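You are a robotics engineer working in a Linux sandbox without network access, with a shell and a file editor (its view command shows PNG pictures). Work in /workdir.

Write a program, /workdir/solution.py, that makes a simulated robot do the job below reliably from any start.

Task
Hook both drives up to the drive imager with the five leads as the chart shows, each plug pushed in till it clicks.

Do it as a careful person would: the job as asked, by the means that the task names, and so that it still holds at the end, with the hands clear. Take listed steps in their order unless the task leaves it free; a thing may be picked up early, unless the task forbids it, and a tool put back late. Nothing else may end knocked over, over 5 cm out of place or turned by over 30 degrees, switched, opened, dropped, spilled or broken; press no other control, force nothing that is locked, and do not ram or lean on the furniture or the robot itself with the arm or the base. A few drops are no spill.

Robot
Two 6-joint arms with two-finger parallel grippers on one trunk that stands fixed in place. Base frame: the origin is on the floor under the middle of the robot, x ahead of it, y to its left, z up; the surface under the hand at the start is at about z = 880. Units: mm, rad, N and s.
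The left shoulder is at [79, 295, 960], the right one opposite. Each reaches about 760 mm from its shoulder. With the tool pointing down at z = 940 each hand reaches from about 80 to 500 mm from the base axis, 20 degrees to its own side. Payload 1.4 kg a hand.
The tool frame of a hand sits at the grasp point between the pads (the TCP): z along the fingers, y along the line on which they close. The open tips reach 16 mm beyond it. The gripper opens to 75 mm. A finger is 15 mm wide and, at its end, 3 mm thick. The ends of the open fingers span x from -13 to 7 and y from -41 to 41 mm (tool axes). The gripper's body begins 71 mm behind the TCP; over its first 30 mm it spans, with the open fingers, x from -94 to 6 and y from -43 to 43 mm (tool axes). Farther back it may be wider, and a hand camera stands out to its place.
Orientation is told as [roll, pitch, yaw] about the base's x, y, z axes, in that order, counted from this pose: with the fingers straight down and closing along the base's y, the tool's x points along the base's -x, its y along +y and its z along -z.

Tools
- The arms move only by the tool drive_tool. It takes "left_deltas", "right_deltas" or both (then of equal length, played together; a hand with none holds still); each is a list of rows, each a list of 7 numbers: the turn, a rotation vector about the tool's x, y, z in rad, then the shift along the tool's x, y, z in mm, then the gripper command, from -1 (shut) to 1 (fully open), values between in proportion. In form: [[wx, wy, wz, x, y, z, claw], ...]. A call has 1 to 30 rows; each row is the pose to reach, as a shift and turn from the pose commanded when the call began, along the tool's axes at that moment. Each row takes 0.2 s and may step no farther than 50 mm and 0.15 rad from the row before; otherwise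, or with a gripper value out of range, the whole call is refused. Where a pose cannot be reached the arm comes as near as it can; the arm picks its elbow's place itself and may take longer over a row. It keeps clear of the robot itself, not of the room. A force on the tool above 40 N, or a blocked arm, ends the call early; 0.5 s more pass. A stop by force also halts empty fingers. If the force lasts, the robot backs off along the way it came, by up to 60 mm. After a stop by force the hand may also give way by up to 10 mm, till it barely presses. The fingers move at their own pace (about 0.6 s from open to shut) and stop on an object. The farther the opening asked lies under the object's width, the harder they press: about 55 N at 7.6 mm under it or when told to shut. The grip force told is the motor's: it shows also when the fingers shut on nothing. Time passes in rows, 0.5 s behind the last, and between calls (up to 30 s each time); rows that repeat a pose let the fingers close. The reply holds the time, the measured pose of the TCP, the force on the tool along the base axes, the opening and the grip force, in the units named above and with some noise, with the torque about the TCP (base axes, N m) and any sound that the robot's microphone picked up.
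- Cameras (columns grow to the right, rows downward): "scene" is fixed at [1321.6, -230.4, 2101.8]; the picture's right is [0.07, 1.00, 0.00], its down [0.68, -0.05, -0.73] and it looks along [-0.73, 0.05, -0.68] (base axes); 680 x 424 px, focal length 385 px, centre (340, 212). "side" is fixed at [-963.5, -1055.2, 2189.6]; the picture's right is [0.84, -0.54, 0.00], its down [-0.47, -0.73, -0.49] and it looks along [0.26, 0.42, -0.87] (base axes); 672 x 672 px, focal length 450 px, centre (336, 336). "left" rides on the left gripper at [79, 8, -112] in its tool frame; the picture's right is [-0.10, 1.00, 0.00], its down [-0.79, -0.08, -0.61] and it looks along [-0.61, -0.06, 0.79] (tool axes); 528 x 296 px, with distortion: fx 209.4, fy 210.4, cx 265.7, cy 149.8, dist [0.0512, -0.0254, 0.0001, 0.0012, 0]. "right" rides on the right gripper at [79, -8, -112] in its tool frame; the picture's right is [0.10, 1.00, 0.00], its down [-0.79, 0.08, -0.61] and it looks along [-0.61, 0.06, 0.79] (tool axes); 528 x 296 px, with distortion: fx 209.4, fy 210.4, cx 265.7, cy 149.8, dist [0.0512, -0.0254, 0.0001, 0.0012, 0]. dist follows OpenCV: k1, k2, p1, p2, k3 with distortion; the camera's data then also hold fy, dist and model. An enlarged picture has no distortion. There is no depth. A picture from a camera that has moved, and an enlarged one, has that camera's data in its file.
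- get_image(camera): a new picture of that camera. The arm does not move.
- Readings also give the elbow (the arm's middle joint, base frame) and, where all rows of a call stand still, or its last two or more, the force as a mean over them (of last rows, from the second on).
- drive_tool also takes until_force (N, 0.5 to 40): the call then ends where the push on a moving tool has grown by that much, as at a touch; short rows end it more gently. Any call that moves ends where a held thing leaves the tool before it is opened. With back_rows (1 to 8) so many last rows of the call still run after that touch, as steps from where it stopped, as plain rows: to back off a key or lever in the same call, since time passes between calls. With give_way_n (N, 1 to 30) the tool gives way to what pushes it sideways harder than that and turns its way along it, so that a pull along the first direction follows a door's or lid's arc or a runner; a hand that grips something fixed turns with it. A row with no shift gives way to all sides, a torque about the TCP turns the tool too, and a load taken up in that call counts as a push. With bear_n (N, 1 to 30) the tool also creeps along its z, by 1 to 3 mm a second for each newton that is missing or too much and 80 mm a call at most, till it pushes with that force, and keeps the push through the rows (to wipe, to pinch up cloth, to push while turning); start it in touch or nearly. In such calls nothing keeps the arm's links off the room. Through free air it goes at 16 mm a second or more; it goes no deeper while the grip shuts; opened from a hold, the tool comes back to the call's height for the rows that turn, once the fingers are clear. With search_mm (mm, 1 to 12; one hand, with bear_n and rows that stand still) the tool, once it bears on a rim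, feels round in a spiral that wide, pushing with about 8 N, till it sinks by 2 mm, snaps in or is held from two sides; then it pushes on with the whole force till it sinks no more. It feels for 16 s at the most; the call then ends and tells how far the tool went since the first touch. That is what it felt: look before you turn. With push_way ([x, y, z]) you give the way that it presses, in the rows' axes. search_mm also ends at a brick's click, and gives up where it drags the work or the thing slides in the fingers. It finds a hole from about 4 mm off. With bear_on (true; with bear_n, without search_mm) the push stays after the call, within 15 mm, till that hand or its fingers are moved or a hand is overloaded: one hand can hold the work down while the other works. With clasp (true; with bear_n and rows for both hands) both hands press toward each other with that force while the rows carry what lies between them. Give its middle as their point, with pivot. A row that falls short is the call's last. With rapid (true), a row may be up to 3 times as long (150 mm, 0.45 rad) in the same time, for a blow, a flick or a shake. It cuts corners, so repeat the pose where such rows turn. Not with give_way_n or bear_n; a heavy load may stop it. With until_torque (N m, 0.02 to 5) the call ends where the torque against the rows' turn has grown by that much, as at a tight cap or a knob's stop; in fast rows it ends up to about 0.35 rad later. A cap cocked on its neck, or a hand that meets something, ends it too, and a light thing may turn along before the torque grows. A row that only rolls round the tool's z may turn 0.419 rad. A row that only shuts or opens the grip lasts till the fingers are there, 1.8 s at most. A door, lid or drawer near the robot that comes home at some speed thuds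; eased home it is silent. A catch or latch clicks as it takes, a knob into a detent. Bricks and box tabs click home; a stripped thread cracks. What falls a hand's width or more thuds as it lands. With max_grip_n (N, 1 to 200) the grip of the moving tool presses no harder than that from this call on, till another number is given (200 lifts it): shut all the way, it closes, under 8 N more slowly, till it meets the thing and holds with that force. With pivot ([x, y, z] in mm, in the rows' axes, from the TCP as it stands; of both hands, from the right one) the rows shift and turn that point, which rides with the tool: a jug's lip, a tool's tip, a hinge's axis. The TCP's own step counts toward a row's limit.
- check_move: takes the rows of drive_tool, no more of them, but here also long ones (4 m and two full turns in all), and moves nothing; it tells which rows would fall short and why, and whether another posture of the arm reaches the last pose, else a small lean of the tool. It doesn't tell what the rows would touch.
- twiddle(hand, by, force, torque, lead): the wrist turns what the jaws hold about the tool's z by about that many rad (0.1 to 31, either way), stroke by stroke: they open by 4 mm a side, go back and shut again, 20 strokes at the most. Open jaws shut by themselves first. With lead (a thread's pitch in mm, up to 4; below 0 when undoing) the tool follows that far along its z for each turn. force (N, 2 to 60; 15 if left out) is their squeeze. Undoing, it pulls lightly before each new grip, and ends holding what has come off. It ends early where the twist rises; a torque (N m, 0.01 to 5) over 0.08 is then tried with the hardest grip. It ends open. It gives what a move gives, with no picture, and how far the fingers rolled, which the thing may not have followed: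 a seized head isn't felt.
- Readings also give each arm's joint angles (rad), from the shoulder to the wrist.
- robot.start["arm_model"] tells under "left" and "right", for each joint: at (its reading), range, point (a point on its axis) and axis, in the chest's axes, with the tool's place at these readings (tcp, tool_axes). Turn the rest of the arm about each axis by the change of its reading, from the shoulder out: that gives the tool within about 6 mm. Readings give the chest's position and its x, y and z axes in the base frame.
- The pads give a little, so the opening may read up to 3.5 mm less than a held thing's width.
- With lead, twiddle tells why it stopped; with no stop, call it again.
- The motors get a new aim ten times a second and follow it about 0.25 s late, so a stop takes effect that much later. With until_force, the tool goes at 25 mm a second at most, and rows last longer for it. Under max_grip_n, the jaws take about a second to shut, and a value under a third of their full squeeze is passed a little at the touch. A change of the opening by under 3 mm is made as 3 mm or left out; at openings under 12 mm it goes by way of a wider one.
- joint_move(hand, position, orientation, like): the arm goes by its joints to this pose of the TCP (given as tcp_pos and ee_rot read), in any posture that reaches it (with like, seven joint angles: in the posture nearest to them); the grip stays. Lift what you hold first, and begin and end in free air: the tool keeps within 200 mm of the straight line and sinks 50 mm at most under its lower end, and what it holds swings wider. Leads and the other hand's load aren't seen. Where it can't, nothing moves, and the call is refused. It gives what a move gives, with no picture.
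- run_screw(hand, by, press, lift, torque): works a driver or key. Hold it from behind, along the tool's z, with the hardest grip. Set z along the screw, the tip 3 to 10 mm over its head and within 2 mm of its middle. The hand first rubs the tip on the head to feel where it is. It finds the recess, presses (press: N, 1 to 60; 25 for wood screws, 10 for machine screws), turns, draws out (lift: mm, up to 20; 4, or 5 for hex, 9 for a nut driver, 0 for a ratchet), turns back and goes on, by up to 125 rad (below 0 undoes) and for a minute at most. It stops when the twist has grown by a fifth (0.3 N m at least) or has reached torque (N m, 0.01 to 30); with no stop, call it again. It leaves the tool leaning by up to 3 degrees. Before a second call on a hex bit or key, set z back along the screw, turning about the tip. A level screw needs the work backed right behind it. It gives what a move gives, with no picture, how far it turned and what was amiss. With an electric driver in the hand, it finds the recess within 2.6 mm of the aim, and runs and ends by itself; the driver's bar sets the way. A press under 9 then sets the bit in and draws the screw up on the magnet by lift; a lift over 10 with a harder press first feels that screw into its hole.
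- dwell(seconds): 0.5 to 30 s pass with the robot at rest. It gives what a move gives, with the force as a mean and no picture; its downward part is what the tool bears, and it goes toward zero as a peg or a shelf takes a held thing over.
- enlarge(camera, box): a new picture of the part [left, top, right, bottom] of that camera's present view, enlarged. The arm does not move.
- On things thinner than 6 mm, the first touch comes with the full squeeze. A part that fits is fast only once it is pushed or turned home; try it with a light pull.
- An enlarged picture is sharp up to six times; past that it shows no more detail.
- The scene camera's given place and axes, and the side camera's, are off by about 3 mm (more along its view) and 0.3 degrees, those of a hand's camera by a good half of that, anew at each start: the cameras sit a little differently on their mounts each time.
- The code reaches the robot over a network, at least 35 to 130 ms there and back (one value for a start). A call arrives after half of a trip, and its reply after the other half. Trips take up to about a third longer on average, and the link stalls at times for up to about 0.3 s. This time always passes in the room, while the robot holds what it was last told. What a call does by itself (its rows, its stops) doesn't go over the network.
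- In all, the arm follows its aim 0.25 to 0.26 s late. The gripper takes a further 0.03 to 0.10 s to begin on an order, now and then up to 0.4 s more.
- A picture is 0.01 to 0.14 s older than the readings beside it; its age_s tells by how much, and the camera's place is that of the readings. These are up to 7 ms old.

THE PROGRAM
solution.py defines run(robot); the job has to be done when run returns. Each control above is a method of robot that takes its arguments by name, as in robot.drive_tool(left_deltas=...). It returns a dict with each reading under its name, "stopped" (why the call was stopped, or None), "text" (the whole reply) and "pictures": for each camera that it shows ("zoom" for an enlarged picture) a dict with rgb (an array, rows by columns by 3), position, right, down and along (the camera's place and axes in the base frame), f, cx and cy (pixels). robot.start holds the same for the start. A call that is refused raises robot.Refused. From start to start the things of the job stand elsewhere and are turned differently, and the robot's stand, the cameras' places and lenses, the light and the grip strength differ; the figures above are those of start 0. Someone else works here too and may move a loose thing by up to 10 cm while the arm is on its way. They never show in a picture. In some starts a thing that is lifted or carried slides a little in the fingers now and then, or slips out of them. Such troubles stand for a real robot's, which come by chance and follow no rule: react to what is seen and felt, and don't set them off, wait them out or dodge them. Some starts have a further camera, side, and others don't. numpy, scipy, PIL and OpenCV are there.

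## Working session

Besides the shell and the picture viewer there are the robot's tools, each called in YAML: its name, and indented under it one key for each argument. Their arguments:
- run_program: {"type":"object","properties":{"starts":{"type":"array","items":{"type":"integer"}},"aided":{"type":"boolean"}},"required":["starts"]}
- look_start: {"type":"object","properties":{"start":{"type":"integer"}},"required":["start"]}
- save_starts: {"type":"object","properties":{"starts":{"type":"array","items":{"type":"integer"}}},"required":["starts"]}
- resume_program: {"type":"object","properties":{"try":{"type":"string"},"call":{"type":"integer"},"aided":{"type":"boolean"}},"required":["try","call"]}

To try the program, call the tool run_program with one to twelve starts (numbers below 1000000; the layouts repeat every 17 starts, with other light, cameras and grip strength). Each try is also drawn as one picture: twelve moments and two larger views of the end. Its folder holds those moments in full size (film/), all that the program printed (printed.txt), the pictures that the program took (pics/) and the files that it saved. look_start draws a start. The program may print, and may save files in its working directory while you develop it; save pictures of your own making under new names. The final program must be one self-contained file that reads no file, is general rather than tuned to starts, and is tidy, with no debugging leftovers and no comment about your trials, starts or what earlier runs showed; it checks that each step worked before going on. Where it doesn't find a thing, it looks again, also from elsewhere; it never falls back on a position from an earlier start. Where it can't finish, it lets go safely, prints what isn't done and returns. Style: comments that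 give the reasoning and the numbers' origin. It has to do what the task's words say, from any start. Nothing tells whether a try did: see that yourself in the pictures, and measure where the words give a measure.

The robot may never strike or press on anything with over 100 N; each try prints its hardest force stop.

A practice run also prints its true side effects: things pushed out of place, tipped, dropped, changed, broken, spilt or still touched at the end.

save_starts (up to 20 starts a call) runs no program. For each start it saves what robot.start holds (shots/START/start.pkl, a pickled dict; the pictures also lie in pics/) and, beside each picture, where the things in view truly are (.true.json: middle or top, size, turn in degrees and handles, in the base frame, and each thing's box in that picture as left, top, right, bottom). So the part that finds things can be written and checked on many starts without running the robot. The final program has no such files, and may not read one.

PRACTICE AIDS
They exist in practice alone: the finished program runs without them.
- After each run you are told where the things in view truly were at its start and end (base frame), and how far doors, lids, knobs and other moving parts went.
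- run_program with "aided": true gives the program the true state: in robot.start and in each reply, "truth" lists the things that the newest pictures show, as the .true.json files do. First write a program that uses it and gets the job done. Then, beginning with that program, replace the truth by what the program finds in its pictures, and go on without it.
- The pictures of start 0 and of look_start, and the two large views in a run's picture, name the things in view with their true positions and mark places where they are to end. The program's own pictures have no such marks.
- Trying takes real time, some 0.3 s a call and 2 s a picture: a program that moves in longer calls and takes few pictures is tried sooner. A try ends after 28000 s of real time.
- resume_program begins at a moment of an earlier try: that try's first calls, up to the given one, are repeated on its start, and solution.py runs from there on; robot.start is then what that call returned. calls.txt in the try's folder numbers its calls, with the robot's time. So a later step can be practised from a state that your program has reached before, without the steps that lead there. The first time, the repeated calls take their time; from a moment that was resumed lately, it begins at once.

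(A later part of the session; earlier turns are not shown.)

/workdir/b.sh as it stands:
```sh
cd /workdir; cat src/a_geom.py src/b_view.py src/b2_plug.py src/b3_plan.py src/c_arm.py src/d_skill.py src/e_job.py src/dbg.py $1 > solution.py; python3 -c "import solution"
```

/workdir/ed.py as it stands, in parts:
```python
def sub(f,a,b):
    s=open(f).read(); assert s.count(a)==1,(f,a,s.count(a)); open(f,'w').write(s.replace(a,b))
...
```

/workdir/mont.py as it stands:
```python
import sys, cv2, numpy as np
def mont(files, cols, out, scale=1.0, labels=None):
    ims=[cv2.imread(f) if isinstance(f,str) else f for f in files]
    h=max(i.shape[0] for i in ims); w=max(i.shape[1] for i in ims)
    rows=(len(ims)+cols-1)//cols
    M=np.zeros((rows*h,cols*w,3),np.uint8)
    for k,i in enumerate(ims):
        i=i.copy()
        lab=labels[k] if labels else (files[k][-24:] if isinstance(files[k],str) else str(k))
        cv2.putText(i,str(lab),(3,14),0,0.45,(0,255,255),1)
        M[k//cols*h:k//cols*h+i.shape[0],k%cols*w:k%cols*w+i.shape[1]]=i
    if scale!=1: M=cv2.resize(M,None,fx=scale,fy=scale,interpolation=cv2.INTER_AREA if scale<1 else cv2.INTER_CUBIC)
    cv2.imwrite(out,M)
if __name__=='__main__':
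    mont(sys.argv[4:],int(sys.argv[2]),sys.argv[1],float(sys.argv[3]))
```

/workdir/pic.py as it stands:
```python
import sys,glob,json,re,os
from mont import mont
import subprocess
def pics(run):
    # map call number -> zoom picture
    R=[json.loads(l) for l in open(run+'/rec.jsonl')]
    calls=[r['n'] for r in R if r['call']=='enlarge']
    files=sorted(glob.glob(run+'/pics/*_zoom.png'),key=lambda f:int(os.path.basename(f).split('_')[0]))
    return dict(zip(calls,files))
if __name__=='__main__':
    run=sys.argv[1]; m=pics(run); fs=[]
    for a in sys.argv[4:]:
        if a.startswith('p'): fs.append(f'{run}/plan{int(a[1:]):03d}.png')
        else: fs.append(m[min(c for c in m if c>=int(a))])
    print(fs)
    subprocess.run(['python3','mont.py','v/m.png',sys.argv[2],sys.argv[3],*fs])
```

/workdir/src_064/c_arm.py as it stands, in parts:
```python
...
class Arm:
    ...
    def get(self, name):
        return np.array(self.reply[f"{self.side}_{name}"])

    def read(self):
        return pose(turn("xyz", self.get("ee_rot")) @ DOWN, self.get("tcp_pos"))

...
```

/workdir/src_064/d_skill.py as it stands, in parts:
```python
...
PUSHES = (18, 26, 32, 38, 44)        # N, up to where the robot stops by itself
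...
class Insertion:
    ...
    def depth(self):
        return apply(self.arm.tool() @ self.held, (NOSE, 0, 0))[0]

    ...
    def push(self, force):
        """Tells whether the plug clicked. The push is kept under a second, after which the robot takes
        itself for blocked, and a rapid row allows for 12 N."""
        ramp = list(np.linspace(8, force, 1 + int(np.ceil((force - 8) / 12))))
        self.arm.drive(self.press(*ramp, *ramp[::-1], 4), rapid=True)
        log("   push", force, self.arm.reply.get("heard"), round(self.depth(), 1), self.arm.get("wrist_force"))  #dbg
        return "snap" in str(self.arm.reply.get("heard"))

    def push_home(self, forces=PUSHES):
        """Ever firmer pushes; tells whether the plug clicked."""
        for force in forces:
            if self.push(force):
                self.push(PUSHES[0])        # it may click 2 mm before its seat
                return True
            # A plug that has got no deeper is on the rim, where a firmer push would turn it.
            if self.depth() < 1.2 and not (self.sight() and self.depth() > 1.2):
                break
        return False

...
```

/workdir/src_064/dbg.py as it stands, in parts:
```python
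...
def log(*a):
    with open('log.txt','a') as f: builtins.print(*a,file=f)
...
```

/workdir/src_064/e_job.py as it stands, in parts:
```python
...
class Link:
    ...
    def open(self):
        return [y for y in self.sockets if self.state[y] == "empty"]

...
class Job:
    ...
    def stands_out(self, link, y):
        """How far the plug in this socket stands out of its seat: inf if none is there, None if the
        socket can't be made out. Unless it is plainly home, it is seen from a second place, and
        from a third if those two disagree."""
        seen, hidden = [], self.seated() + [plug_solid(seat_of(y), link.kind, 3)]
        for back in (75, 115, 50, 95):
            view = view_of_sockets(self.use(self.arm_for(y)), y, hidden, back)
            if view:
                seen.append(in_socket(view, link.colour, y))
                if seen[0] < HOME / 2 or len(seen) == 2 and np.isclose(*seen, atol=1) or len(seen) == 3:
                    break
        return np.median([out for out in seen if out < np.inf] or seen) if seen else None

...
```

```bash
cd /workdir && cat > /tmp/e9.py <<'E'
from ed import *
sub('src/d_skill.py', """                self.push(PUSHES[0])        # it may click 2 mm before its seat
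                return True
""", """                # It may click 2 mm before its seat. With the arm's give, a seated one reads 6.5 to 10 mm deep.
                self.push(PUSHES[0])
                if self.depth() < 6.7:
                    self.push(PUSHES[1])
                return True
""")
sub('src/e_job.py', "np.isclose(*seen, atol=1)", "np.isclose(*seen, atol=0.5)")
E
PYTHONPATH=. python3 /tmp/e9.py; sh lg.sh runs/065_start294 150 | grep -v '^ *short' | sed -E 's/ seen .*(green [^|]*).*/ seen \1/; s/cmd-read \[[^]]*\] //' | awk '/=====.*source data/{exit} {print}' | sed -n '14,125p'
```

```text
 cord offset [0. 0.] 0.86
75 down left [-137.7 333.9 16.5] [-68.6 0.3 0.1] F [-0.9 0.1 6.1] w 22.5 0.0 
76 shut left [-139.5 333.2 16.3] [-68.7 0.4 -0.2] F [-0.9 -1.1 6.2] w 3.1 24.2 
79 laid left [-222.5 404.2 21.8] [-90. 0.1 0.] F [-1.1 0.2 0.1] w 3.1 23.7 
 strands 2 uneven 0.0 over the edge 0
94 seen green (-86,51,11) (-73,4,-13) [300, 300] 
CARRY green [-79.74 28.46] by left at [-218.43 15.67] longer 150.0 lean 0.0 to 90.0 cost 0 0
 cord offset [-13. -12.] 0.62
105 down left [-232.7 3.7 18.2] [-99.6 -0.3 0.1] F [-0.1 1.9 8.4] w 21.4 0.5 
106 shut left [-236.2 4.9 18.] [-99.4 0.3 -0.7] F [-1.7 0.8 7.2] w 0.0 36.2 
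 in slit 0.0
RESYNC [2.41 -0.06 -14.59] True
108 laid left [-236.8 5. 19.2] [-99.4 0.2 -0.9] F [0.1 -0.2 0.5] w 0.0 35.8 
 CARRY FAILED
122 seen green (-86,52,11) (-73,4,-13) [300, 300] 
CARRY green [-80.16 28.48] by left at [-217.95 16.69] longer 150.0 lean 0.0 to 90.0 cost 80 80
 cord offset [-14. -6.] 0.64
132 down left [-233.2 12.3 18.] [-102.3 -0.2 0.4] F [-0.4 1.7 6.2] w 21.6 0.5 
133 shut left [-237. 13.5 17.7] [-102. -0.1 -0.4] F [-1.1 0. 7.6] w 0.0 26.5 
 in slit 0.0
RESYNC [2.49 -0.05 -13.21] True
RESYNC MOVED 2.0615528128088205 None
135 laid left [-238.7 14.1 18.8] [-102.2 0.2 -0.8] F [-0.4 0.6 0.5] w 0.0 26.7 
 CARRY FAILED
149 seen green (-86,52,11) (-73,5,-13) [300, 300] 
CARRY green [-79.97 28.97] by left at [-199.04 -11.68] longer 186.0 lean 0.0 to 90.0 cost 136 139
 cord offset [30. 30.] 0.35
155 laid left [-197.1 -17.1 47.5] [-28.1 -0.3 -0.1] F [0.4 -0.4 -0.4] w 22.0 0.0 
 CARRY FAILED
169 seen green (-86,52,11) (-74,5,-13) [300, 300] 
CARRY green [-80.42 28.63] by left at [-218.6 16.33] longer 150.0 lean 0.0 to 90.0 cost 160 160
 cord offset [-13. -7.] 0.71
179 down left [-230. 5.3 17.3] [-100. -0.1 0.3] F [-1. 3.5 5.8] w 21.4 0.0 
180 shut left [-232.5 6.8 17.2] [-99.6 -0. -0.6] F [-1.8 1.4 5.8] w 0.0 34.5 
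 in slit 0.0
RESYNC [2.27 0.19 -10.44] True
182 laid left [-233.3 6.5 18.3] [-99.6 -0. -0.7] F [0.7 -0.7 -1.] w 0.0 34.4 
RESYNC [2.19 -2.86 6.41] True
 CARRY FAILED
197 seen green (-84,52,11) (-71,5,-14) [300, 300] 
CARRY green [-78.49 29.29] by left at [-197.02 -10.69] longer 186.0 lean 0.0 to 90.0 cost 218 222
 cord offset [30. 30.] 0.41
203 laid left [-196. -11.1 47.4] [-22.8 -0.3 0.1] F [-0.4 0.4 0.3] w 22.1 0.1 
 CARRY FAILED
217 seen green (-74,4,-14) (-85,51,11) [24, 156] 
222 seen green (-74,4,-14) (-85,51,11) [24, 156] 
232 seen green (-73,5,-13) (-86,53,10) [126, 114] 
CARRY red [-90.6 -83.19] by left at [-228.83 -33.08] longer 162.0 lean 0.0 to 264.0 cost 12 51
 cord offset [1. -1.] 0.89
242 down left [-229.3 -32. 18.1] [-93.3 -0.1 0.1] F [-1.3 2.1 6.7] w 21.8 0.8 
243 shut left [-232.8 -32. 17.9] [-93.5 -0.2 -0.6] F [-0.7 -0.5 6.1] w 3.2 15.7 
247 laid left [-222.3 269.7 22.2] [-89.9 -0.3 0.3] F [0.6 0.2 -0.1] w 3.2 15.2 
 strands 2 uneven 12.0 over the edge 0
262 seen green (-85,52,11) (-73,5,-13) [300, 300] 
PLUG green [-73.1 5.5 10.6] ypr [-13.6 16.5 -6.2] to 3 left tilt 0.5
 hover [-71.7 3.9 8.6] ypr [-14.4 15.2 -4.7] 0.826530612244898
267 down left [-74.7 5.6 20.5] [-14.3 -13.5 -0.3] F [-0.7 0.3 0.] w 21.8 0.1 
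268 shut left [-74.8 5.9 19.8] [-14.3 -13.6 -0.2] F [-0.9 1.2 2.1] w 10.1 52.3 
RESYNC [2.45 -2.35 6.02] True
 tip [-12.8 -3.3 -0.] ypr [-1.3 9.5 0.2] miss [-4.17 -6.92] aim [0. 0.7]
 tip [6.8 -0.6 8.6] ypr [0.7 -3.3 -1.7] miss [-0.39 10.27] aim [0. 0.7]
 PUSH FAILED False
295 seen green (-72,6,-6) (-78,52,19) [150, 138] 
300 seen green (-72,6,-6) (-78,52,19) [150, 138] 
310 seen green (-80,53,19) (-73,5,-7) [120, 120] 
PLUG green [-74. 5.9 10.8] ypr [-8. 18.1 -3.1] to 3 left tilt 0.5
 hover [-73.4 5.9 10.7] ypr [-6.8 16.7 -1.8] 0.6631578947368421
315 down left [-74.6 4.3 23.] [-6.9 -12.2 -0.5] F [-0.4 0.2 -0.2] w 22.0 0.0 
316 shut left [-74.2 5.2 22.5] [-7. -11.9 -0.4] F [-0.6 1.2 0.7] w 10.1 52.2 
 tip [-9.3 -0.6 -1.4] ypr [-0.3 6.6 -2.7] miss [-1.18 -6.55] aim [0. 0.7]
 tip [7.2 0.3 9.6] ypr [1.6 -10.1 -1.] miss [0.49 11.67] aim [0. 0.7]
 PUSH FAILED False
343 seen green (-71,6,0) (-78,52,26) [132, 126] 
348 seen green (-71,6,0) (-78,52,26) [132, 126] 
358 seen green (-78,53,27) (-71,6,-3) [126, 120] 
CARRY green [-74.94 30.12] by left at [-190.97 3.12] longer 198.0 lean 0.0 to 90.0 cost 344 349
calibrate failed
 cord offset [4. -2.] 0.79
368 down left [-189.4 -0.9 17.3] [-161.5 0.1 0.4] F [-0.7 1.1 6.] w 21.4 0.0 
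369 shut left [-187.9 -3.3 17.3] [-161.6 0.3 0.8] F [-1.3 -0.3 4.5] w 3.4 10.9 
373 laid left [-210.9 95.4 22.1] [-89.9 -0.3 0.2] F [0.8 0.4 1.7] w 3.4 11.0 
 strands 2 uneven 48.0 over the edge 0
388 seen green (-116,123,14) (-160,165,46) [300, 300] 
PLUG green [-160.8 165.9 5.8] ypr [46.6 -0.5 1.1] to 177.0 left tilt 0.5
 hover [-161.9 165. 7.] ypr [47.1 -0.1 0.3] 0.8686868686868687
393 down left [-165.4 160.8 18.8] [47. -28.9 -0.3] F [0.4 0.6 0.5] w 22.3 0.0 
394 shut left [-165.5 161.2 18.7] [47. -28.8 -0.2] F [-0.9 0.2 0.] w 11.0 52.0 
 tip [-16.7 -2.8 5.7] ypr [-0.7 0.3 0.6] miss [-3.93 -2.84] aim [0. 0.7]
 tip [-0.6 0.2 0.9] ypr [-0.2 -0.5 0.2] miss [0.08 0.25] aim [0. 0.7]
 push 18 None 1.4 [-1.3 -1.1 0.4]
 push 26 None 2.3 [-4.4 0.6 -3.5]
STOP stopped in row 6 (left hand): the arm was blocked
 push 32 snap 6.1 [-0.2 0.3 -2.1]
 push 18 None 7.2 [-2.2 -1.3 -3.]
 PUSH OK
RESYNC [-6.09 -3.83 -0.8] False
414 seen green (-32,94,-51) [300] 
PLUG green [-33. 94.4 5.2] ypr [-51. 2.1 0.8] to 3 left tilt 0.5
RESYNC [-2.58 3.08 -4.8] True
 hover [-34.6 93.1 8.8] ypr [-48.3 4.9 26.5] 0.9791666666666666
421 down left [-40.9 96. 18.9] [-54.3 -23.1 13.] F [-1.2 0.7 3.7] w 22.0 0.0 
422 shut left [-41. 95.8 18.8] [-54.2 -23.2 12.7] F [-0.1 0.4 0.9] w 11.3 52.3 
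 tip [-14.5 1.8 5.1] ypr [0.1 -2. 0.5] miss [1.18 -1.91] aim [0. 0.7]
 tip [1.4 -0.8 -0.] ypr [-0.8 -0.4 0.4] miss [-0.73 0.32] aim [0. 0.7]
 push 18 None 4.0 [-1. -2.7 1.]
 push 26 snap 8.4 [-5.3 0.8 1.]
 push 18 None 8.4 [0.7 -3.1 -3.2]
 PUSH OK
```

```bash
cd /workdir && python3 pic.py runs/065_start294 3 0.8 68 71 76 p65 p122 p197
```

```text
['runs/065_start294/pics/085_zoom.png', 'runs/065_start294/pics/087_zoom.png', 'runs/065_start294/pics/099_zoom.png', 'runs/065_start294/plan065.png', 'runs/065_start294/plan122.png', 'runs/065_start294/plan197.png']
```

```bash
cd /workdir && python3 pic.py runs/065_start294 3 0.8 98 101 107 154 202 p122; grep -n '' runs/065_start294/calls.txt | sed -n '95,110p' | tr '\n' ';'
```

```text
['runs/065_start294/pics/120_zoom.png', 'runs/065_start294/pics/130_zoom.png', 'runs/065_start294/pics/130_zoom.png', 'runs/065_start294/pics/183_zoom.png', 'runs/065_start294/pics/235_zoom.png', 'runs/065_start294/plan122.png']
95:95 182.3 s check_move;96:96 182.4 s check_move;97:97 186.0 s drive_tool;98:98 186.2 s enlarge;99:99 187.7 s drive_tool;100:100 187.8 s enlarge;101:101 190.4 s drive_tool;102:102 191.7 s drive_tool;103:103 192.9 s drive_tool;104:104 194.1 s drive_tool;105:105 195.4 s drive_tool;106:106 198.0 s drive_tool;107:107 198.1 s enlarge;108:108 199.0 s joint_move;109:109 200.4 s drive_tool;110:110 201.9 s drive_tool;
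```

View /workdir/v/m.png

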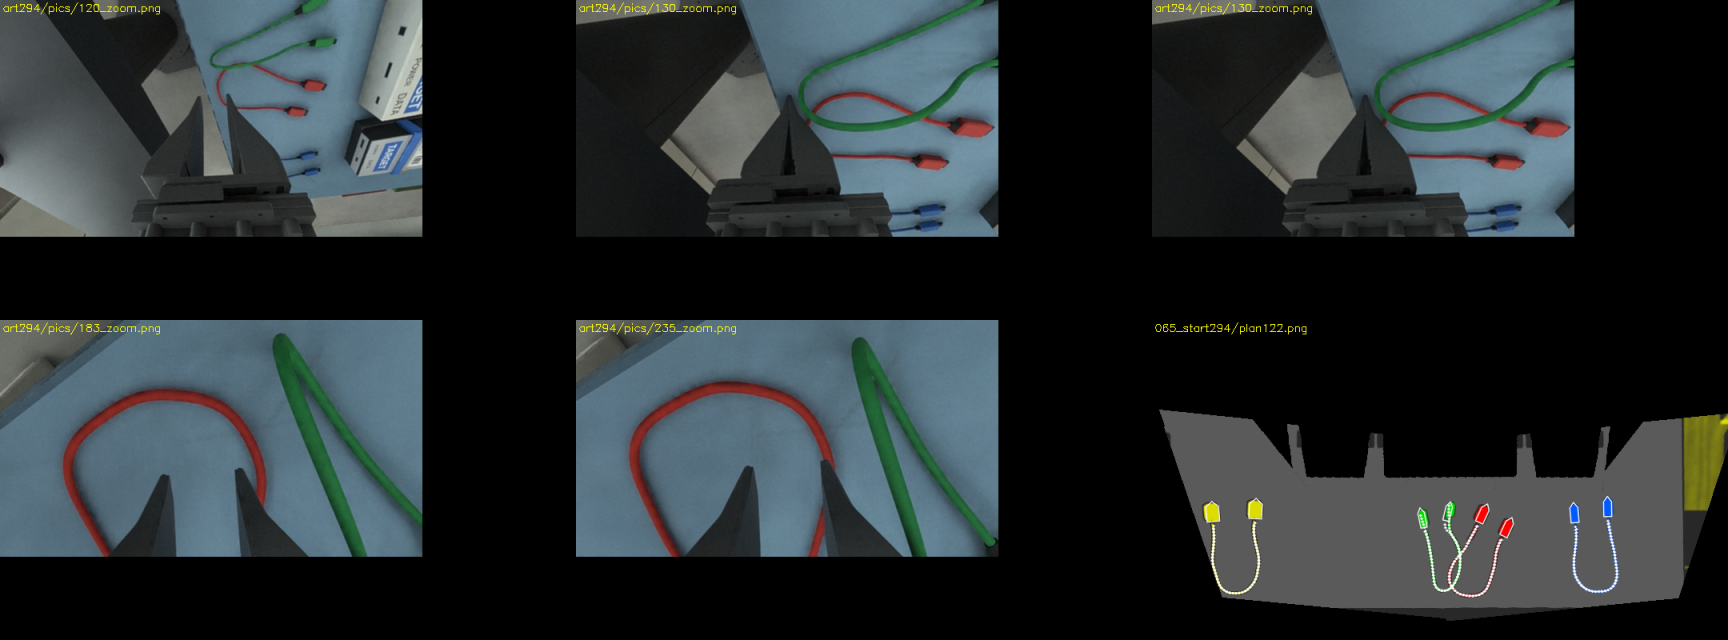

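```bash
cd /workdir && ls runs/065_start294/pics | sed -n '112,128p' | tr '\n' ' '; python3 pic.py runs/065_start294 3 1.0 99 126 173; cat src/b3_plan.py; cat gv.py
```

```text
170_zoom.png 173_zoom.json 173_zoom.png 174_zoom.json 174_zoom.png 176_zoom.json 176_zoom.png 181_zoom.json 181_zoom.png 183_zoom.json 183_zoom.png 188_zoom.json 188_zoom.png 189_zoom.json 189_zoom.png 192_zoom.json 192_zoom.png ['runs/065_start294/pics/122_zoom.png', 'runs/065_start294/pics/151_zoom.png', 'runs/065_start294/pics/203_zoom.png']


# ---------------------------------------------------------------- what lies on the bench

CELL = 1.5                               # the plan's cell: a cord is almost three of them wide
GRID = np.dstack(np.meshgrid(np.arange(-310, 290, CELL), np.arange(-520, 560, CELL), indexing="ij"))
COARSEST = 3.0                           # mm a pixel at which a cord can still be seen
CORD_LENGTH, STRIDE = 300.0, 6.0         # from boot to boot, and the step in which it is traced
FRONT_X = -245.0                         # the bench's front edge lies 5 to 30 mm beyond this
UPSTAND_Y = -470.0                       # the board that stands 40 mm beyond the mat's right edge


def cells_in(x, y):
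    """A mask of the plan's cells within these two ranges."""
    return (GRID[..., 0] > x[0]) & (GRID[..., 0] < x[1]) & (GRID[..., 1] > y[0]) & (GRID[..., 1] < y[1])


def read_plan(plan, points):
    cells = (np.asarray(points)[..., :2] - GRID[0, 0]) / CELL
    return ndimage.map_coordinates(plan, np.moveaxis(cells, -1, 0), order=1, mode="nearest")


def disc(radius):
    return cv2.getStructuringElement(cv2.MORPH_ELLIPSE, (2 * round(radius / CELL) + 1,) * 2)


def distance_to(mask):
    return ndimage.distance_transform_edt(~mask) * CELL if mask.any() else np.full(mask.shape, 999.0)


def sure_part(cord, other):
    """A trace that gets to its lead's other boot 45 mm too soon has cut across a loop. It isn't known
    where, so a point can only be counted from the nearer plug, and each trace keeps its own half."""
    gaps = np.linalg.norm(cord - other[0], axis=1)
    end = gaps.argmin()
    return cord[:end // 2 + 2] if gaps[end] < 15 and end * STRIDE < CORD_LENGTH - 45 else cord


def ways_along(cord):
    """The directions of a trace's strides, counted on beyond a half turn from its far end back. On a lead
    that is in a socket at that end, they tell how far the cord has bent from straight out."""
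    return np.unwrap(np.arctan2(*np.diff(cord, axis=0).T[::-1])[::-1])[::-1]


class Loose:
    """A lead that isn't in at both ends: the plugs that are seen on the bench, and its cord as traced
    from each. Where no plug is seen, this much cord is unseen before the trace begins."""

    def __init__(self, colour, plugs, cords, unseen=0.0):
        self.colour, self.plugs, self.unseen = colour, plugs, unseen
        self.cords = list(map(sure_part, cords, cords[::-1])) if len(cords) == 2 else cords
        bodies = [apply(plug, [(x, y * WIDTH[KIND[colour]] / 2, 0) for x in (-14, 0, 18) for y in (-1, 0, 1)])
                  for plug in plugs]
        self.points = np.vstack([*cords, *(body[:, :2] for body in bodies)])
        self.middle = np.mean([plug[:2, 3] for plug in plugs] or [cords[0][0]], axis=0)
        self.hangs = len(plugs) < 2 and cords[0][:, 0].min() < FRONT_X      # over the front edge, perhaps
        self.crossed = np.triu(np.linalg.norm(cords[0][:, None] - cords[0], axis=2) < STRIDE, 10).any()

    def gap_to(self, points):
        return np.linalg.norm(np.asarray(points)[..., None, :2] - self.points, axis=-1).min(-1)

    def lies_in(self, x, y):
        return np.any(np.all((self.points > (x[0], y[0])) & (self.points < (x[1], y[1])), axis=1))


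class Plan:
    """The bench from above, put together from the sharpest pictures of each place."""

    def __init__(self, seated):
        self.seated = seated             # the corners of the plugs that are in their sockets
        self.views, self.source = [], np.zeros(GRID.shape[:2], int)
        self.grain = np.full(GRID.shape[:2], COARSEST, np.float32)
        self.maps = {name: np.zeros_like(self.grain) for name in (*HUE, "mat")}

    def add(self, view, hidden):
        """Take over from this picture the cells that it shows more sharply than those before it."""
        hidden = cv2.dilate(np.maximum(hidden, view.covered_by(DEVICES + self.seated)), np.ones((5, 5)))
        for name in self.maps:
            view.maps[name] *= 1 - hidden
        points = apply(inv(view.camera), np.insert(GRID, 2, CORD_RADIUS, axis=2))
        uv = view.pixels(points)
        seen = view.inside(uv) & (points[..., 2] > 20) & (sample(hidden, uv) < 0.5)
        grain = np.sqrt(np.maximum(points[..., 2], 0) ** 3 / view.camera[2, 3]) / view.f
        # A plug is cut off at a picture's border, so another picture is preferred there.
        grain = np.minimum(grain + 1.0 * (distance_to(~seen) < 25), np.maximum(grain, COARSEST - 0.1))
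        better = seen & (grain < self.grain)
        self.grain[better], self.source[better] = grain[better], len(self.views)
        for name, plan in self.maps.items():
            plan[better] = sample(view.maps[name], uv)[better]
        self.views.append(view)
        self.seen = self.grain < COARSEST
        # The mat with the leads on it: 25 mm fill even two plugs side by side; its rim is left out.
        bare = np.uint8((self.maps["mat"] > 0.5) | ~self.seen)
        self.mat = self.seen & (cv2.erode(cv2.dilate(bare, disc(25)), disc(29)) > 0)

    def heights(self):
        """How high what stands on each cell reaches, with some millimetres to spare all round."""
        tall = self.seen & ~self.mat & cells_in((-200, 999), (UPSTAND_Y + 50, 999))
        heights = np.where(tall | (GRID[..., 1] < UPSTAND_Y), 340.0, 0.0).astype(np.float32)
        for corners in DEVICES + self.seated:
            x, y, z = np.sort(corners, axis=0)[[0, -1]].T
            heights = np.maximum(heights, np.float32(z[1] + 9) * cells_in(x, y))
        return cv2.dilate(heights, disc(4))

    def plugs(self, colour):
        """The plugs of this colour that lie on the mat, the best seen first."""
        # Only a plug's body holds a disc of 4.2 mm radius: the cords are 4 mm thick.
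        room = distance_to(self.maps[colour] * self.mat < 0.5)
        found = []
        for _ in range(8):
            cell = np.unravel_index(room.argmax(), room.shape)
            if room[cell] < 4.2:
                break
            near, view = np.linalg.norm(GRID - GRID[cell], axis=2) < 14, self.views[self.source[cell]]
            middle = view.project(np.append(GRID[near & (room > 0.8 * room[cell])].mean(0), CORD_RADIUS))
            plug, share = plug_at(view, colour, view.on_level(middle, THICKNESS / 2))
            room[near] = 0
            if share > 0.55 and all(np.linalg.norm((plug - other)[:3, 3]) > 8 for _, other in found):
                found.append((share, plug))
                room[np.linalg.norm(GRID - plug[:2, 3], axis=2) < 16] = 0
        return [plug for _, plug in sorted(found, key=lambda pair: -pair[0])]

    def follow(self, colour, plug):
        """The cord from this plug's boot on, as far as it can be seen: the best of many paths
        that grow by a stride at a time, keep to its colour and bend little."""
        ridge = np.where(self.mat, np.minimum(cv2.GaussianBlur(self.maps[colour], (0, 0), 0.8), 0.8) - 0.15, -0.03)
        paths = apply(plug, [[(-HALF_BODY - BOOT_LENGTH, 0, 0)]])[..., :2]
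        ways, scores, bends = np.array([heading(plug) + np.pi]), np.zeros(1), np.linspace(-0.4, 0.4, 9)
        best = 0.0, paths[0]
        for _ in range(int(CORD_LENGTH / STRIDE)):
            ways = (ways[:, None] + bends).ravel()
            parent = np.repeat(np.arange(len(paths)), len(bends))
            step = STRIDE * np.c_[np.cos(ways), np.sin(ways)]
            ends = paths[parent, -1] + step
            scores = ((scores[:, None] - 1.5 * bends**2).ravel()
                      + (read_plan(ridge, ends) + read_plan(ridge, ends - step / 2)) / 2)
            order = np.argsort(-scores)
            _, first = np.unique(np.round(np.c_[ends / 2, ways / 0.15])[order], axis=0, return_index=True)
            keep = order[np.sort(first)[:300]]
            paths = np.append(paths[parent[keep]], ends[keep, None], axis=1)
            ways, scores = ways[keep], scores[keep]
            if scores[0] > best[0]:
                best = scores[0], paths[0]
        return best[1]

    def loose(self, colour):
        """The leads of this colour that have a plug on the mat."""
        traced = [(plug, self.follow(colour, plug)) for plug in self.plugs(colour)]
        for k, (plug, cord) in enumerate(traced):
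            if len(cord) < 4:        # a boot and a tip look alike where something hides the cord
                plug = plug @ pose(turn("y" if abs(plug[2, 1]) > 0.7 else "z", np.pi))
                traced[k] = max(traced[k], (plug, self.follow(colour, plug)), key=lambda t: len(t[1]))
        traced.sort(key=lambda t: -len(t[1]))
        # Two plugs are of one lead if the cords traced from them meet, the more so at their boots.
        pairs = []
        for i, k in itertools.combinations(range(len(traced)), 2):
            gaps = np.linalg.norm(traced[i][1][:, None] - traced[k][1], axis=2)
            if gaps.min() < 60:
                pairs.append((gaps.min() + 0.2 * (gaps[0].min() + gaps[:, 0].min()), (i, k)))
        leads, free = [], set(range(len(traced)))
        for group in [pair for _, pair in sorted(pairs)] + [(k,) for k in sorted(free)]:
            if free.issuperset(group):
                free.difference_update(group)
                leads.append(Loose(colour, *zip(*(traced[k] for k in group))))
        return leads

    def trailing(self, colour, plug):
        """The lead that has this plug in a socket, from its cord alone; None if too little of it shows.
        It stands above the bench, so the plan has it displaced and enlarged."""
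        view = self.views[0]
        cord = self.follow(colour, pose(plug[:3, :3], view.on_level(view.project(plug[:3, 3]), CORD_RADIUS)))
        seen = STRIDE * (len(cord) - 1) * (1 - SOCKET_Z / view.camera[2, 3])
        return Loose(colour, [], [cord[::-1]], max(0, CORD_LENGTH - seen)) if seen > CORD_LENGTH / 2 else None

    def clearance(self, but=None):
        """Each cell's distance to the nearest lead, loose or plugged in, but for one."""
        taken = np.zeros(GRID.shape[:2], bool)
        for colour in HUE:
            cells = (self.maps[colour] > 0.3) & self.mat
            if but and colour == but.colour:
                cells[cells] = but.gap_to(GRID[cells]) > 16
            taken |= cells
        for corners in self.seated:
            taken |= cells_in(*np.sort(corners, axis=0)[[0, -1]].T[:2])
        return distance_to(taken)

    def lies_on(self, upper, lower):
        """Whether one lead hides more of another, along that one's middle line, than the other way round."""
        def hides(a, b):
            line = np.vstack([cord[:-1] + np.diff(cord, axis=0) * t for cord in b.cords for t in np.arange(4) / 4])
            line = line[a.gap_to(line) < 8]
            return np.clip(read_plan(self.maps[a.colour] - self.maps[b.colour], line) - 0.2, 0, 1).sum()
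        return hides(upper, lower) > 0.3 + hides(lower, upper)
import json,numpy as np,cv2
from pic import pics
from rp import loadpic
import solution as S
_c={}
def getview(run,n):
    if run not in _c: _c[run]=(pics(run),{(d:=json.loads(l))['n']:d for l in open(run+'/views.jsonl')})
    P,V=_c[run]; n=min(k for k in V if k>=n)
    return S.View(loadpic(P[n]),np.array(V[n]['camera']),np.array(V[n]['mat'],np.float32))
```

View /workdir/v/m.png

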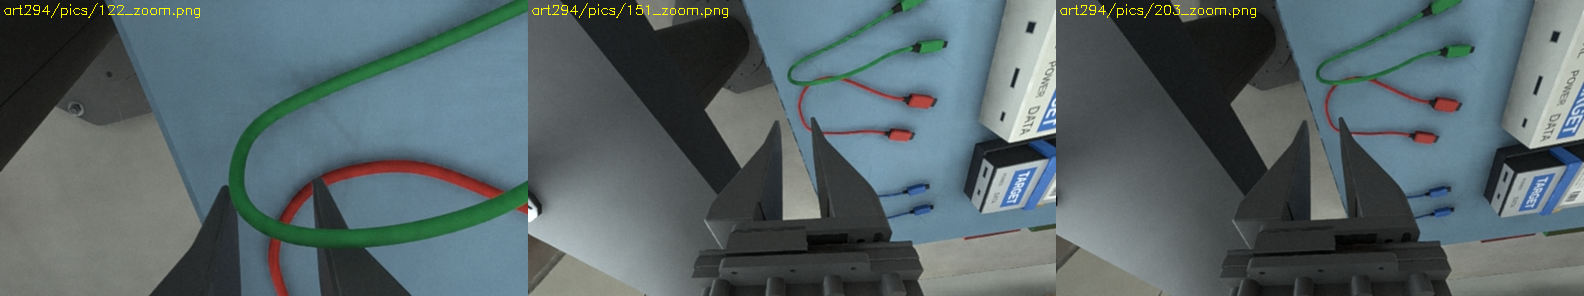

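```bash
cd /workdir && grep -n -A16 '^268 ' runs/065_start294/log.txt | cut -c1-160; python3 - <<'E'
import json
R=[json.loads(l) for l in open('runs/065_start294/rec.jsonl')]
for r in R:
    if 268<=r['n']<=283:
        q=r['r']
        print(r['n'], r['call'], len(r['kw'].get('left_deltas',[])), q.get('left_tcp_pos'), q.get('left_ee_rot'), q.get('left_wrist_force'), q.get('left_width'))
E
python3 pic.py runs/065_start294 4 0.9 265 266 272 273 275 276 323 324
```

```text
135:268    shut left [-74.8   5.9  19.8] [-14.3 -13.6  -0.2] cmd-read [-0.7  0.9 -2.4] dq [ 0  3  4 -4  1 -2] F [-0.9  1.2  2.1] M [0.   0.02 0.01] w 10.1 52.3 
136-RESYNC [ 2.45 -2.35  6.02] True
137-    in hand [-1.7 -0.3 15.5] ypr [-178.9  -38.5  179.5] 0.63
138-  cal fit 0.84 [-0.01 -0.09  0.34 -0.56 -0.65 -0.92]
139-  cal fit 0.85 [-0.09 -0.    0.01 -0.03 -0.3   0.16]
140-    tip [-12.8  -3.3  -0. ] ypr [-1.3  9.5  0.2] miss [-4.17 -6.92] aim [0.  0.7] tcp [432.2 -43.8 799.2]
141-    in hand [-1.8 -0.2 14.6] ypr [-179.5  -36.6  178.5] 0.68
142-  cal fit 0.87 [ 0.03 -0.37  0.29 -0.72 -0.08 -1.45]
143-  cal fit 0.78 [-0.15  0.    0.02  0.02 -0.45  0.04]
144-    tip [ 6.8 -0.6  8.6] ypr [ 0.7 -3.3 -1.7] miss [-0.39 10.27] aim [0.  0.7] tcp [450.6 -40.4 802. ]
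145-  PUSH FAILED False
146-    short 0.5 [0.18 0.05] F [-0.9  0.3 -0.9]
147-  cal fit 0.88 [-0.01 -0.   -0.01 -0.11 -0.18 -0.11]
148-  cal fit 0.91 [-0.47  0.07 -0.4   0.03  0.73  0.02]
149-295 seen blue (-76,-233,4) (-65,-295,1) [300, 300] | green (-72,6,-6) (-78,52,19) [150, 138] | red (-89,218,-10) (-63,301,1) [300, 300] | yellow (-73,445,5)
150-  cal fit 0.77 [-0.19 -0.44 -0.52 -1.07  0.21 -1.22]
151-300 seen blue (-76,-233,4) (-65,-295,1) [300, 300] | green (-72,6,-6) (-78,52,19) [150, 138] | red (-89,218,-10) (-63,301,1) [300, 300] | yellow (-73,445,5)
268 drive_tool 3 [398.4, -39.6, 763.2] [-0.052, -0.269, -0.194] [-0.9, 1.2, 2.1] 10.1
269 drive_tool 1 [395.9, -37.2, 779.2] [-0.045, -0.258, -0.197] [2.6, -1.7, -1.2] 10.1
270 joint_move 0 [396.1, -37.1, 779.3] [-0.045, -0.258, -0.197] [1.2, -1.4, 0.0] 10.1
271 drive_tool 11 [432.2, -43.8, 799.2] [-0.078, -0.526, 0.073] [1.4, -0.2, -0.7] 10.1
272 enlarge 0 None None None None
273 enlarge 0 None None None None
274 drive_tool 12 [450.6, -40.4, 802.0] [-0.119, -0.71, 0.136] [-3.9, 0.3, 0.8] 10.1
275 enlarge 0 None None None None
276 enlarge 0 None None None None
277 drive_tool 3 [421.5, -38.7, 790.0] [-0.066, -0.651, 0.091] [1.5, -1.2, -0.1] 10.1
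278 drive_tool 2 [430.0, -40.7, 794.8] [-0.077, -0.656, 0.094] [-0.8, 1.2, -0.7] 10.1
279 drive_tool 13 [400.3, -37.4, 792.5] [-0.05, -0.274, -0.185] [0.2, -0.3, -0.3] 10.1
280 drive_tool 8 [400.3, -37.2, 767.3] [-0.049, -0.27, -0.187] [-0.9, 0.3, -0.9] 10.1
281 drive_tool 1 [399.9, -36.9, 767.5] [-0.047, -0.269, -0.187] [0.1, 0.5, -0.3] 10.1
282 drive_tool 3 [399.9, -37.3, 767.8] [-0.047, -0.269, -0.187] [-1.1, 0.5, 0.3] 22.1
283 drive_tool 5 [383.2, -33.6, 840.1] [-0.045, -0.26, -0.187] [-0.7, 0.1, -1.0] 22.1
['runs/065_start294/pics/302_zoom.png', 'runs/065_start294/pics/309_zoom.png', 'runs/065_start294/pics/309_zoom.png', 'runs/065_start294/pics/310_zoom.png', 'runs/065_start294/pics/312_zoom.png', 'runs/065_start294/pics/313_zoom.png', 'runs/065_start294/pics/363_zoom.png', 'runs/065_start294/pics/375_zoom.png']
```

View /workdir/v/m.png

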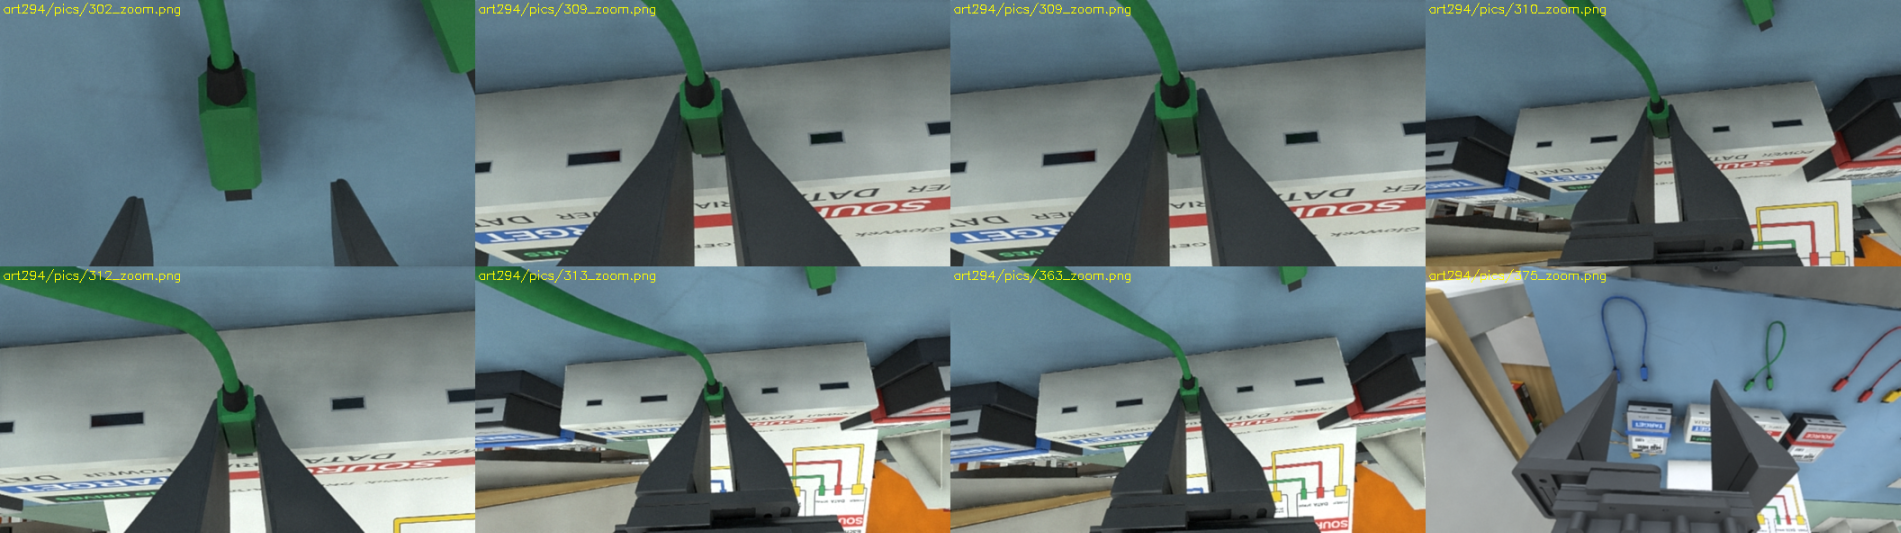

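```bash
cd /workdir && python3 - <<'E'
import glob,re
import numpy as np
rows=[]
for f in sorted(glob.glob('runs/0[456]*/log.txt')):
    if int(f[5:8])<42: continue
    L=open(f).read().split('\n')
    for i,l in enumerate(L):
        m=re.match(r'\s+cord offset \[\s*(\S+)\s+(\S+?)\s*\] (\S+)',l)
        if m:
            w=None; n=None; hi=0
            for x in L[i+1:i+22]:
                if re.match(r'\d+\s+(shut|higher)',x):
                    w=float(re.search(r' w (\S+)',x)[1]); hi+='higher' in x
                if re.match(r'\d+\s+(down|laid)',x) and n is None: n=int(x.split()[0])
                if ' seen ' in x or 'laid' in x: break
            kind=[x.split()[0] for x in L[max(0,i-9):i] if re.match('CARRY|SWING|DRAW',x)]
            rows.append((np.hypot(float(m[1]),float(m[2])),float(m[3]),w,hi,f.split('/')[1],n,kind[-1] if kind else '?'))
print(len(rows))
ok=lambda r: r[2] is not None and 1.5<r[2]<5
for lo,hi in ((0,4),(4,7),(7,10),(10,14),(14,20),(20,50)):
    s=[r for r in rows if lo<=r[0]<hi]; print(lo,hi,len(s),'ok',sum(map(ok,s)),'score',np.percentile([r[1] for r in s],[5,50]).round(2))
for r in rows:
    if (r[0]>=10 or r[1]<0.68 or not ok(r) or r[3]) and int(r[4][:3])>=52: print(round(r[0]),*r[1:])
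E
```

```text
453
0 4 315 ok 295 score [0.82 0.87]
4 7 83 ok 73 score [0.65 0.86]
7 10 15 ok 9 score [0.69 0.8 ]
10 14 9 ok 6 score [0.51 0.78]
14 20 9 ok 6 score [0.57 0.64]
20 50 22 ok 5 score [0.4 0.6]
11 0.7 0.0 0 052_start205 448 CARRY
9 0.69 0.0 0 052_start205 487 CARRY
1 0.29 None 0 052_start205 523 CARRY
32 0.6 0.2 0 052_start205 560 CARRY
12 0.66 1.7 0 052_start205 837 SWING
25 0.81 2.0 0 052_start205 915 SWING
3 0.9 1.5 0 052_start206 32 CARRY
3 0.86 1.3 0 052_start206 127 CARRY
25 0.56 0.0 0 052_start209 66 CARRY
1 0.48 2.0 0 052_start213 35 CARRY
5 0.86 1.5 0 052_start213 231 CARRY
6 0.87 1.5 0 052_start213 259 CARRY
4 0.79 1.0 0 052_start214 160 CARRY
6 0.86 1.5 0 052_start214 273 CARRY
4 0.51 1.9 0 052_start214 366 CARRY
1 0.85 1.4 0 052_start224 285 CARRY
4 0.88 0.7 0 052_start224 481 CARRY
32 0.68 4.1 0 052_start224 522 CARRY
15 0.63 2.0 0 055_start205 163 CARRY
19 0.54 3.4 0 056_start215 379 CARRY
4 0.65 1.9 0 056_start215 496 DRAW
12 0.41 None 0 056_start215 None DRAW
3 0.85 1.3 0 056_start218 236 CARRY
3 0.91 1.5 0 056_start219 60 CARRY
5 0.85 1.5 0 056_start220 368 CARRY
4 0.86 1.3 0 056_start222 123 CARRY
3 0.88 0.0 0 056_start222 233 CARRY
29 0.53 0.0 0 056_start226 63 CARRY
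27 0.53 0.0 0 062_start260 63 CARRY
29 0.72 0.0 0 062_start260 464 SWING
34 0.4 None 0 062_start260 None SWING
35 0.4 None 0 062_start260 None SWING
16 0.61 3.2 0 062_start260 566 SWING
11 0.68 3.6 0 062_start260 635 CARRY
31 0.72 5.0 0 062_start260 824 CARRY
32 0.6 None 0 062_start260 None SWING
25 0.47 0.0 0 062_start260 929 DRAW
19 0.64 3.2 0 062_start260 947 DRAW
5 0.85 8.6 0 062_start260 966 DRAW
2 0.91 9.2 0 062_start263 121 CARRY
6 0.59 3.2 0 062_start265 328 CARRY
27 0.71 0.0 0 063_start260 55 SWING
26 0.71 0.4 0 063_start260 102 SWING
34 0.63 0.0 0 063_start260 158 SWING
4 0.89 7.5 0 065_start273 149 CARRY
3 0.88 10.9 0 065_start273 178 CARRY
10 0.83 3.2 0 065_start274 156 CARRY
7 0.85 0.0 1 065_start277 62 CARRY
6 0.66 3.2 0 065_start282 382 CARRY
18 0.62 0.0 0 065_start294 105 CARRY
15 0.64 0.0 0 065_start294 132 CARRY
42 0.35 None 0 065_start294 155 CARRY
15 0.71 0.0 0 065_start294 179 CARRY
42 0.41 None 0 065_start294 203 CARRY
5 0.62 3.5 0 065_start299 323 CARRY
```

```bash
cd /workdir && cat rp.py | head -50; sed -n 50,70p src/dbg.py; head -c 600 runs/065_start294/views.jsonl; echo; ls runs/*/views.jsonl | cut -d/ -f2 | cut -c1-3 | uniq | tr '\n' ' '; sed -n 1,60p src/b_view.py
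```

```text
"""Replay a run's recorded replies through a given build of the program, and keep its views."""
import sys,json,pickle,glob,os,importlib.util,numpy as np,cv2
from pic import pics
def loadpic(f):
    d=json.load(open(f[:-4]+'.json')); d['rgb']=cv2.imread(f)[:,:,::-1].copy(); return d
class Done(BaseException): pass
class Fake:
    class Refused(Exception): pass
    def __init__(s,run,upto):
        s.R=[json.loads(l) for l in open(run+'/rec.jsonl')]; s.P=pics(run); s.k=0; s.upto=upto
        st=int(run.split('start')[1])
        s.start=pickle.load(open(run+'/start.pkl' if os.path.exists(run+'/start.pkl') else f'shots/{st}/start.pkl','rb'))
    def __getattr__(s,name):
        def f(**kw):
            if s.k>=min(len(s.R),s.upto): raise Done
            r=s.R[s.k]; s.k+=1
            if r['call']!=name: print('diverged at',s.k,name,r['call']); raise Done
            out=dict(r['r'],text=r['text'])
            if name=='enlarge': out['pictures']={'zoom':loadpic(s.P[r['n']])}
            return out
        return f
if __name__=='__main__':
    run=os.path.abspath(sys.argv[1]); upto=int(sys.argv[2])
    spec=importlib.util.spec_from_file_location('S',sys.argv[3] if len(sys.argv)>3 else 'solution.py'); S=importlib.util.module_from_spec(spec); spec.loader.exec_module(S)
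    fake=Fake(run,upto); os.makedirs('/tmp/rp',exist_ok=True); os.chdir('/tmp/rp'); os.system('rm -f /tmp/rp/*')
    V=[]; look=S.Arm.look
    def mylook(self,*a,**k):
        v=look(self,*a,**k); V.append((fake.k,v)); return v
    S.Arm.look=mylook
    try: S.run(fake)
    except Done: pass
    with open(run+'/views.jsonl','w') as f:
        for n,v in V: f.write(json.dumps({'n':n,'camera':v.camera.tolist(),'mat':v.mat.tolist()})+'\n')
    print('replayed',fake.k)
    for c in cords:
        for p in c: cv2.circle(im,px(p),8,(255,255,255),-1,cv2.LINE_AA,3)
    for p in marks: cv2.circle(im,px(p),40,(255,0,255),1,cv2.LINE_AA,3)
    if name: cv2.imwrite(name,im)
    return im
def show(job):
    n=job.arms[0].robot.n
    draw_plan(job.plan,[(l.colour,T) for l in job.loose for T in l.plugs],[c for l in job.loose for c in l.cords],'plan%03d.png'%n)
    log(n,'seen',' | '.join(l.colour+' '+' '.join('(%d,%d,%d%s)'%(T[0,3],T[1,3],np.degrees(heading(T)),'' if abs(roll_of(T))<0.3 else ' ROLL%d'%np.degrees(roll_of(T))) for T in l.plugs)+' %s'%[len(c)*6-6 for c in l.cords] for l in job.loose))
_pending=[]; _look=Arm.look; _drive=Arm.drive
def _flush():
    with open('views.jsonl','a') as f:
        for n,v in _pending: f.write(json.dumps({'n':n,'camera':v.camera.tolist(),'mat':v.mat.tolist()})+'\n')
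    _pending.clear()
def _mylook(self,*a,**k):
    v=_look(self,*a,**k); _pending.append((getattr(self.robot,'n',0),v)); return v
def _mydrive(self,*a,**k):
    _flush(); return _drive(self,*a,**k)
Arm.look=_mylook; Arm.drive=_mydrive
{"n": 4, "camera": [[0.09628591146542448, 0.7497757459207443, 0.6546490312238026, 364.80000000000007], [0.9953213771307522, -0.06722562932678892, -0.06939791775089324, 181.6], [-0.008023682434829644, 0.6582682170594356, -0.7527407089626391, 336.2999999999998], [0.0, 0.0, 0.0, 1.0]], "mat": [-0.23881128430366516, 0.11198103427886963]}
{"n": 5, "camera": [[0.14188295608117749, 0.7599158048576914, 0.6343478511835229, -110.95457816454473], [0.9898106506682726, -0.11668432547641949, -0.08160664195862684, 221.3173075136988], [0.012004274127042108, 0.6394628509269316, -0.7687282742862285, 339.8391107
024 025 026 027 028 029 030 034 036 037 038 039 040 041 042 047 048 049 050 051 052 055 056 058 059 060 061 062 063 064 065 066 
# ---------------------------------------------------------------- pictures and edge fitting


class View:
    """An enlarged (hence undistorted) picture and the pose of its camera."""

    def __init__(self, picture, camera, mat=None):
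        self.rgb = picture["rgb"].astype(np.float32)
        self.f, self.centre = picture["f"], np.array([picture["cx"], picture["cy"]])
        self.size = np.array(self.rgb.shape[1::-1])
        self.camera = camera
        self.soft = cv2.GaussianBlur(self.rgb, (0, 0), 0.7)
        # Until the mat's hue is known, it is taken from the upper third, which the fingers leave free.
        self.mat = commonest_hue(self.soft[:self.size[1] // 3]) if mat is None else mat
        self.maps = colour_maps(self.soft, self.mat)

    def pixels(self, in_camera):
        return self.centre + self.f * in_camera[..., :2] / np.maximum(in_camera[..., 2:], 1.0)

    def project(self, points):
        return self.pixels(apply(inv(self.camera), points))

    def on_level(self, uv, z):
        """Where these pixels' rays meet the level z; nowhere (nan) if they don't."""
        rays = np.append((uv - self.centre) / self.f, np.ones(uv.shape[:-1] + (1,)), axis=-1)
        rays = rays @ self.camera[:3, :3].T
        depth = (z - self.camera[2, 3]) / np.where(rays[..., 2:] < -0.05, rays[..., 2:], np.nan)
        return self.camera[:3, 3] + rays * depth

    def covered_by(self, solids):
        """A mask of the pixels that these convex solids (their corners) fill."""
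        mask = np.zeros(self.size[::-1], np.uint8)
        for corners in solids:
            points = apply(inv(self.camera), corners)
            if points[:, 2].max() > 1:
                uv = np.clip(self.pixels(points), -9999, 9999).astype(np.int32)
                cv2.fillConvexPoly(mask, cv2.convexHull(uv), 1)
        return mask.astype(np.float32)

    def inside(self, uv, margin=3):
        return np.all((uv > margin) & (uv < self.size - margin), axis=-1)


def camera_pose(picture):
    axes = np.array([picture["right"], picture["down"], picture["along"]]).T
    return pose(Rotation.from_matrix(axes).as_matrix(), picture["position"])


def sample(image, uv):
    """Bilinear look-up; a pixel's middle lies at a half."""
    grid = (uv.reshape(len(uv), -1, 2) - 0.5).astype(np.float32)
    values = cv2.remap(image, grid, None, cv2.INTER_LINEAR, borderMode=cv2.BORDER_REPLICATE)
    return values.reshape(uv.shape[:-1] + image.shape[2:])


def rises(image, uv, normal, reach, span=0.5):
    """The image's rise over twice span pixels, every half pixel along each point's normal."""
    steps = np.arange(-np.ceil(reach), np.ceil(reach) + 0.1, 0.5)[:, None]
    ahead, behind = (sample(image, uv[:, None] + normal[:, None] * (steps + d)) for d in (span, -span))
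```

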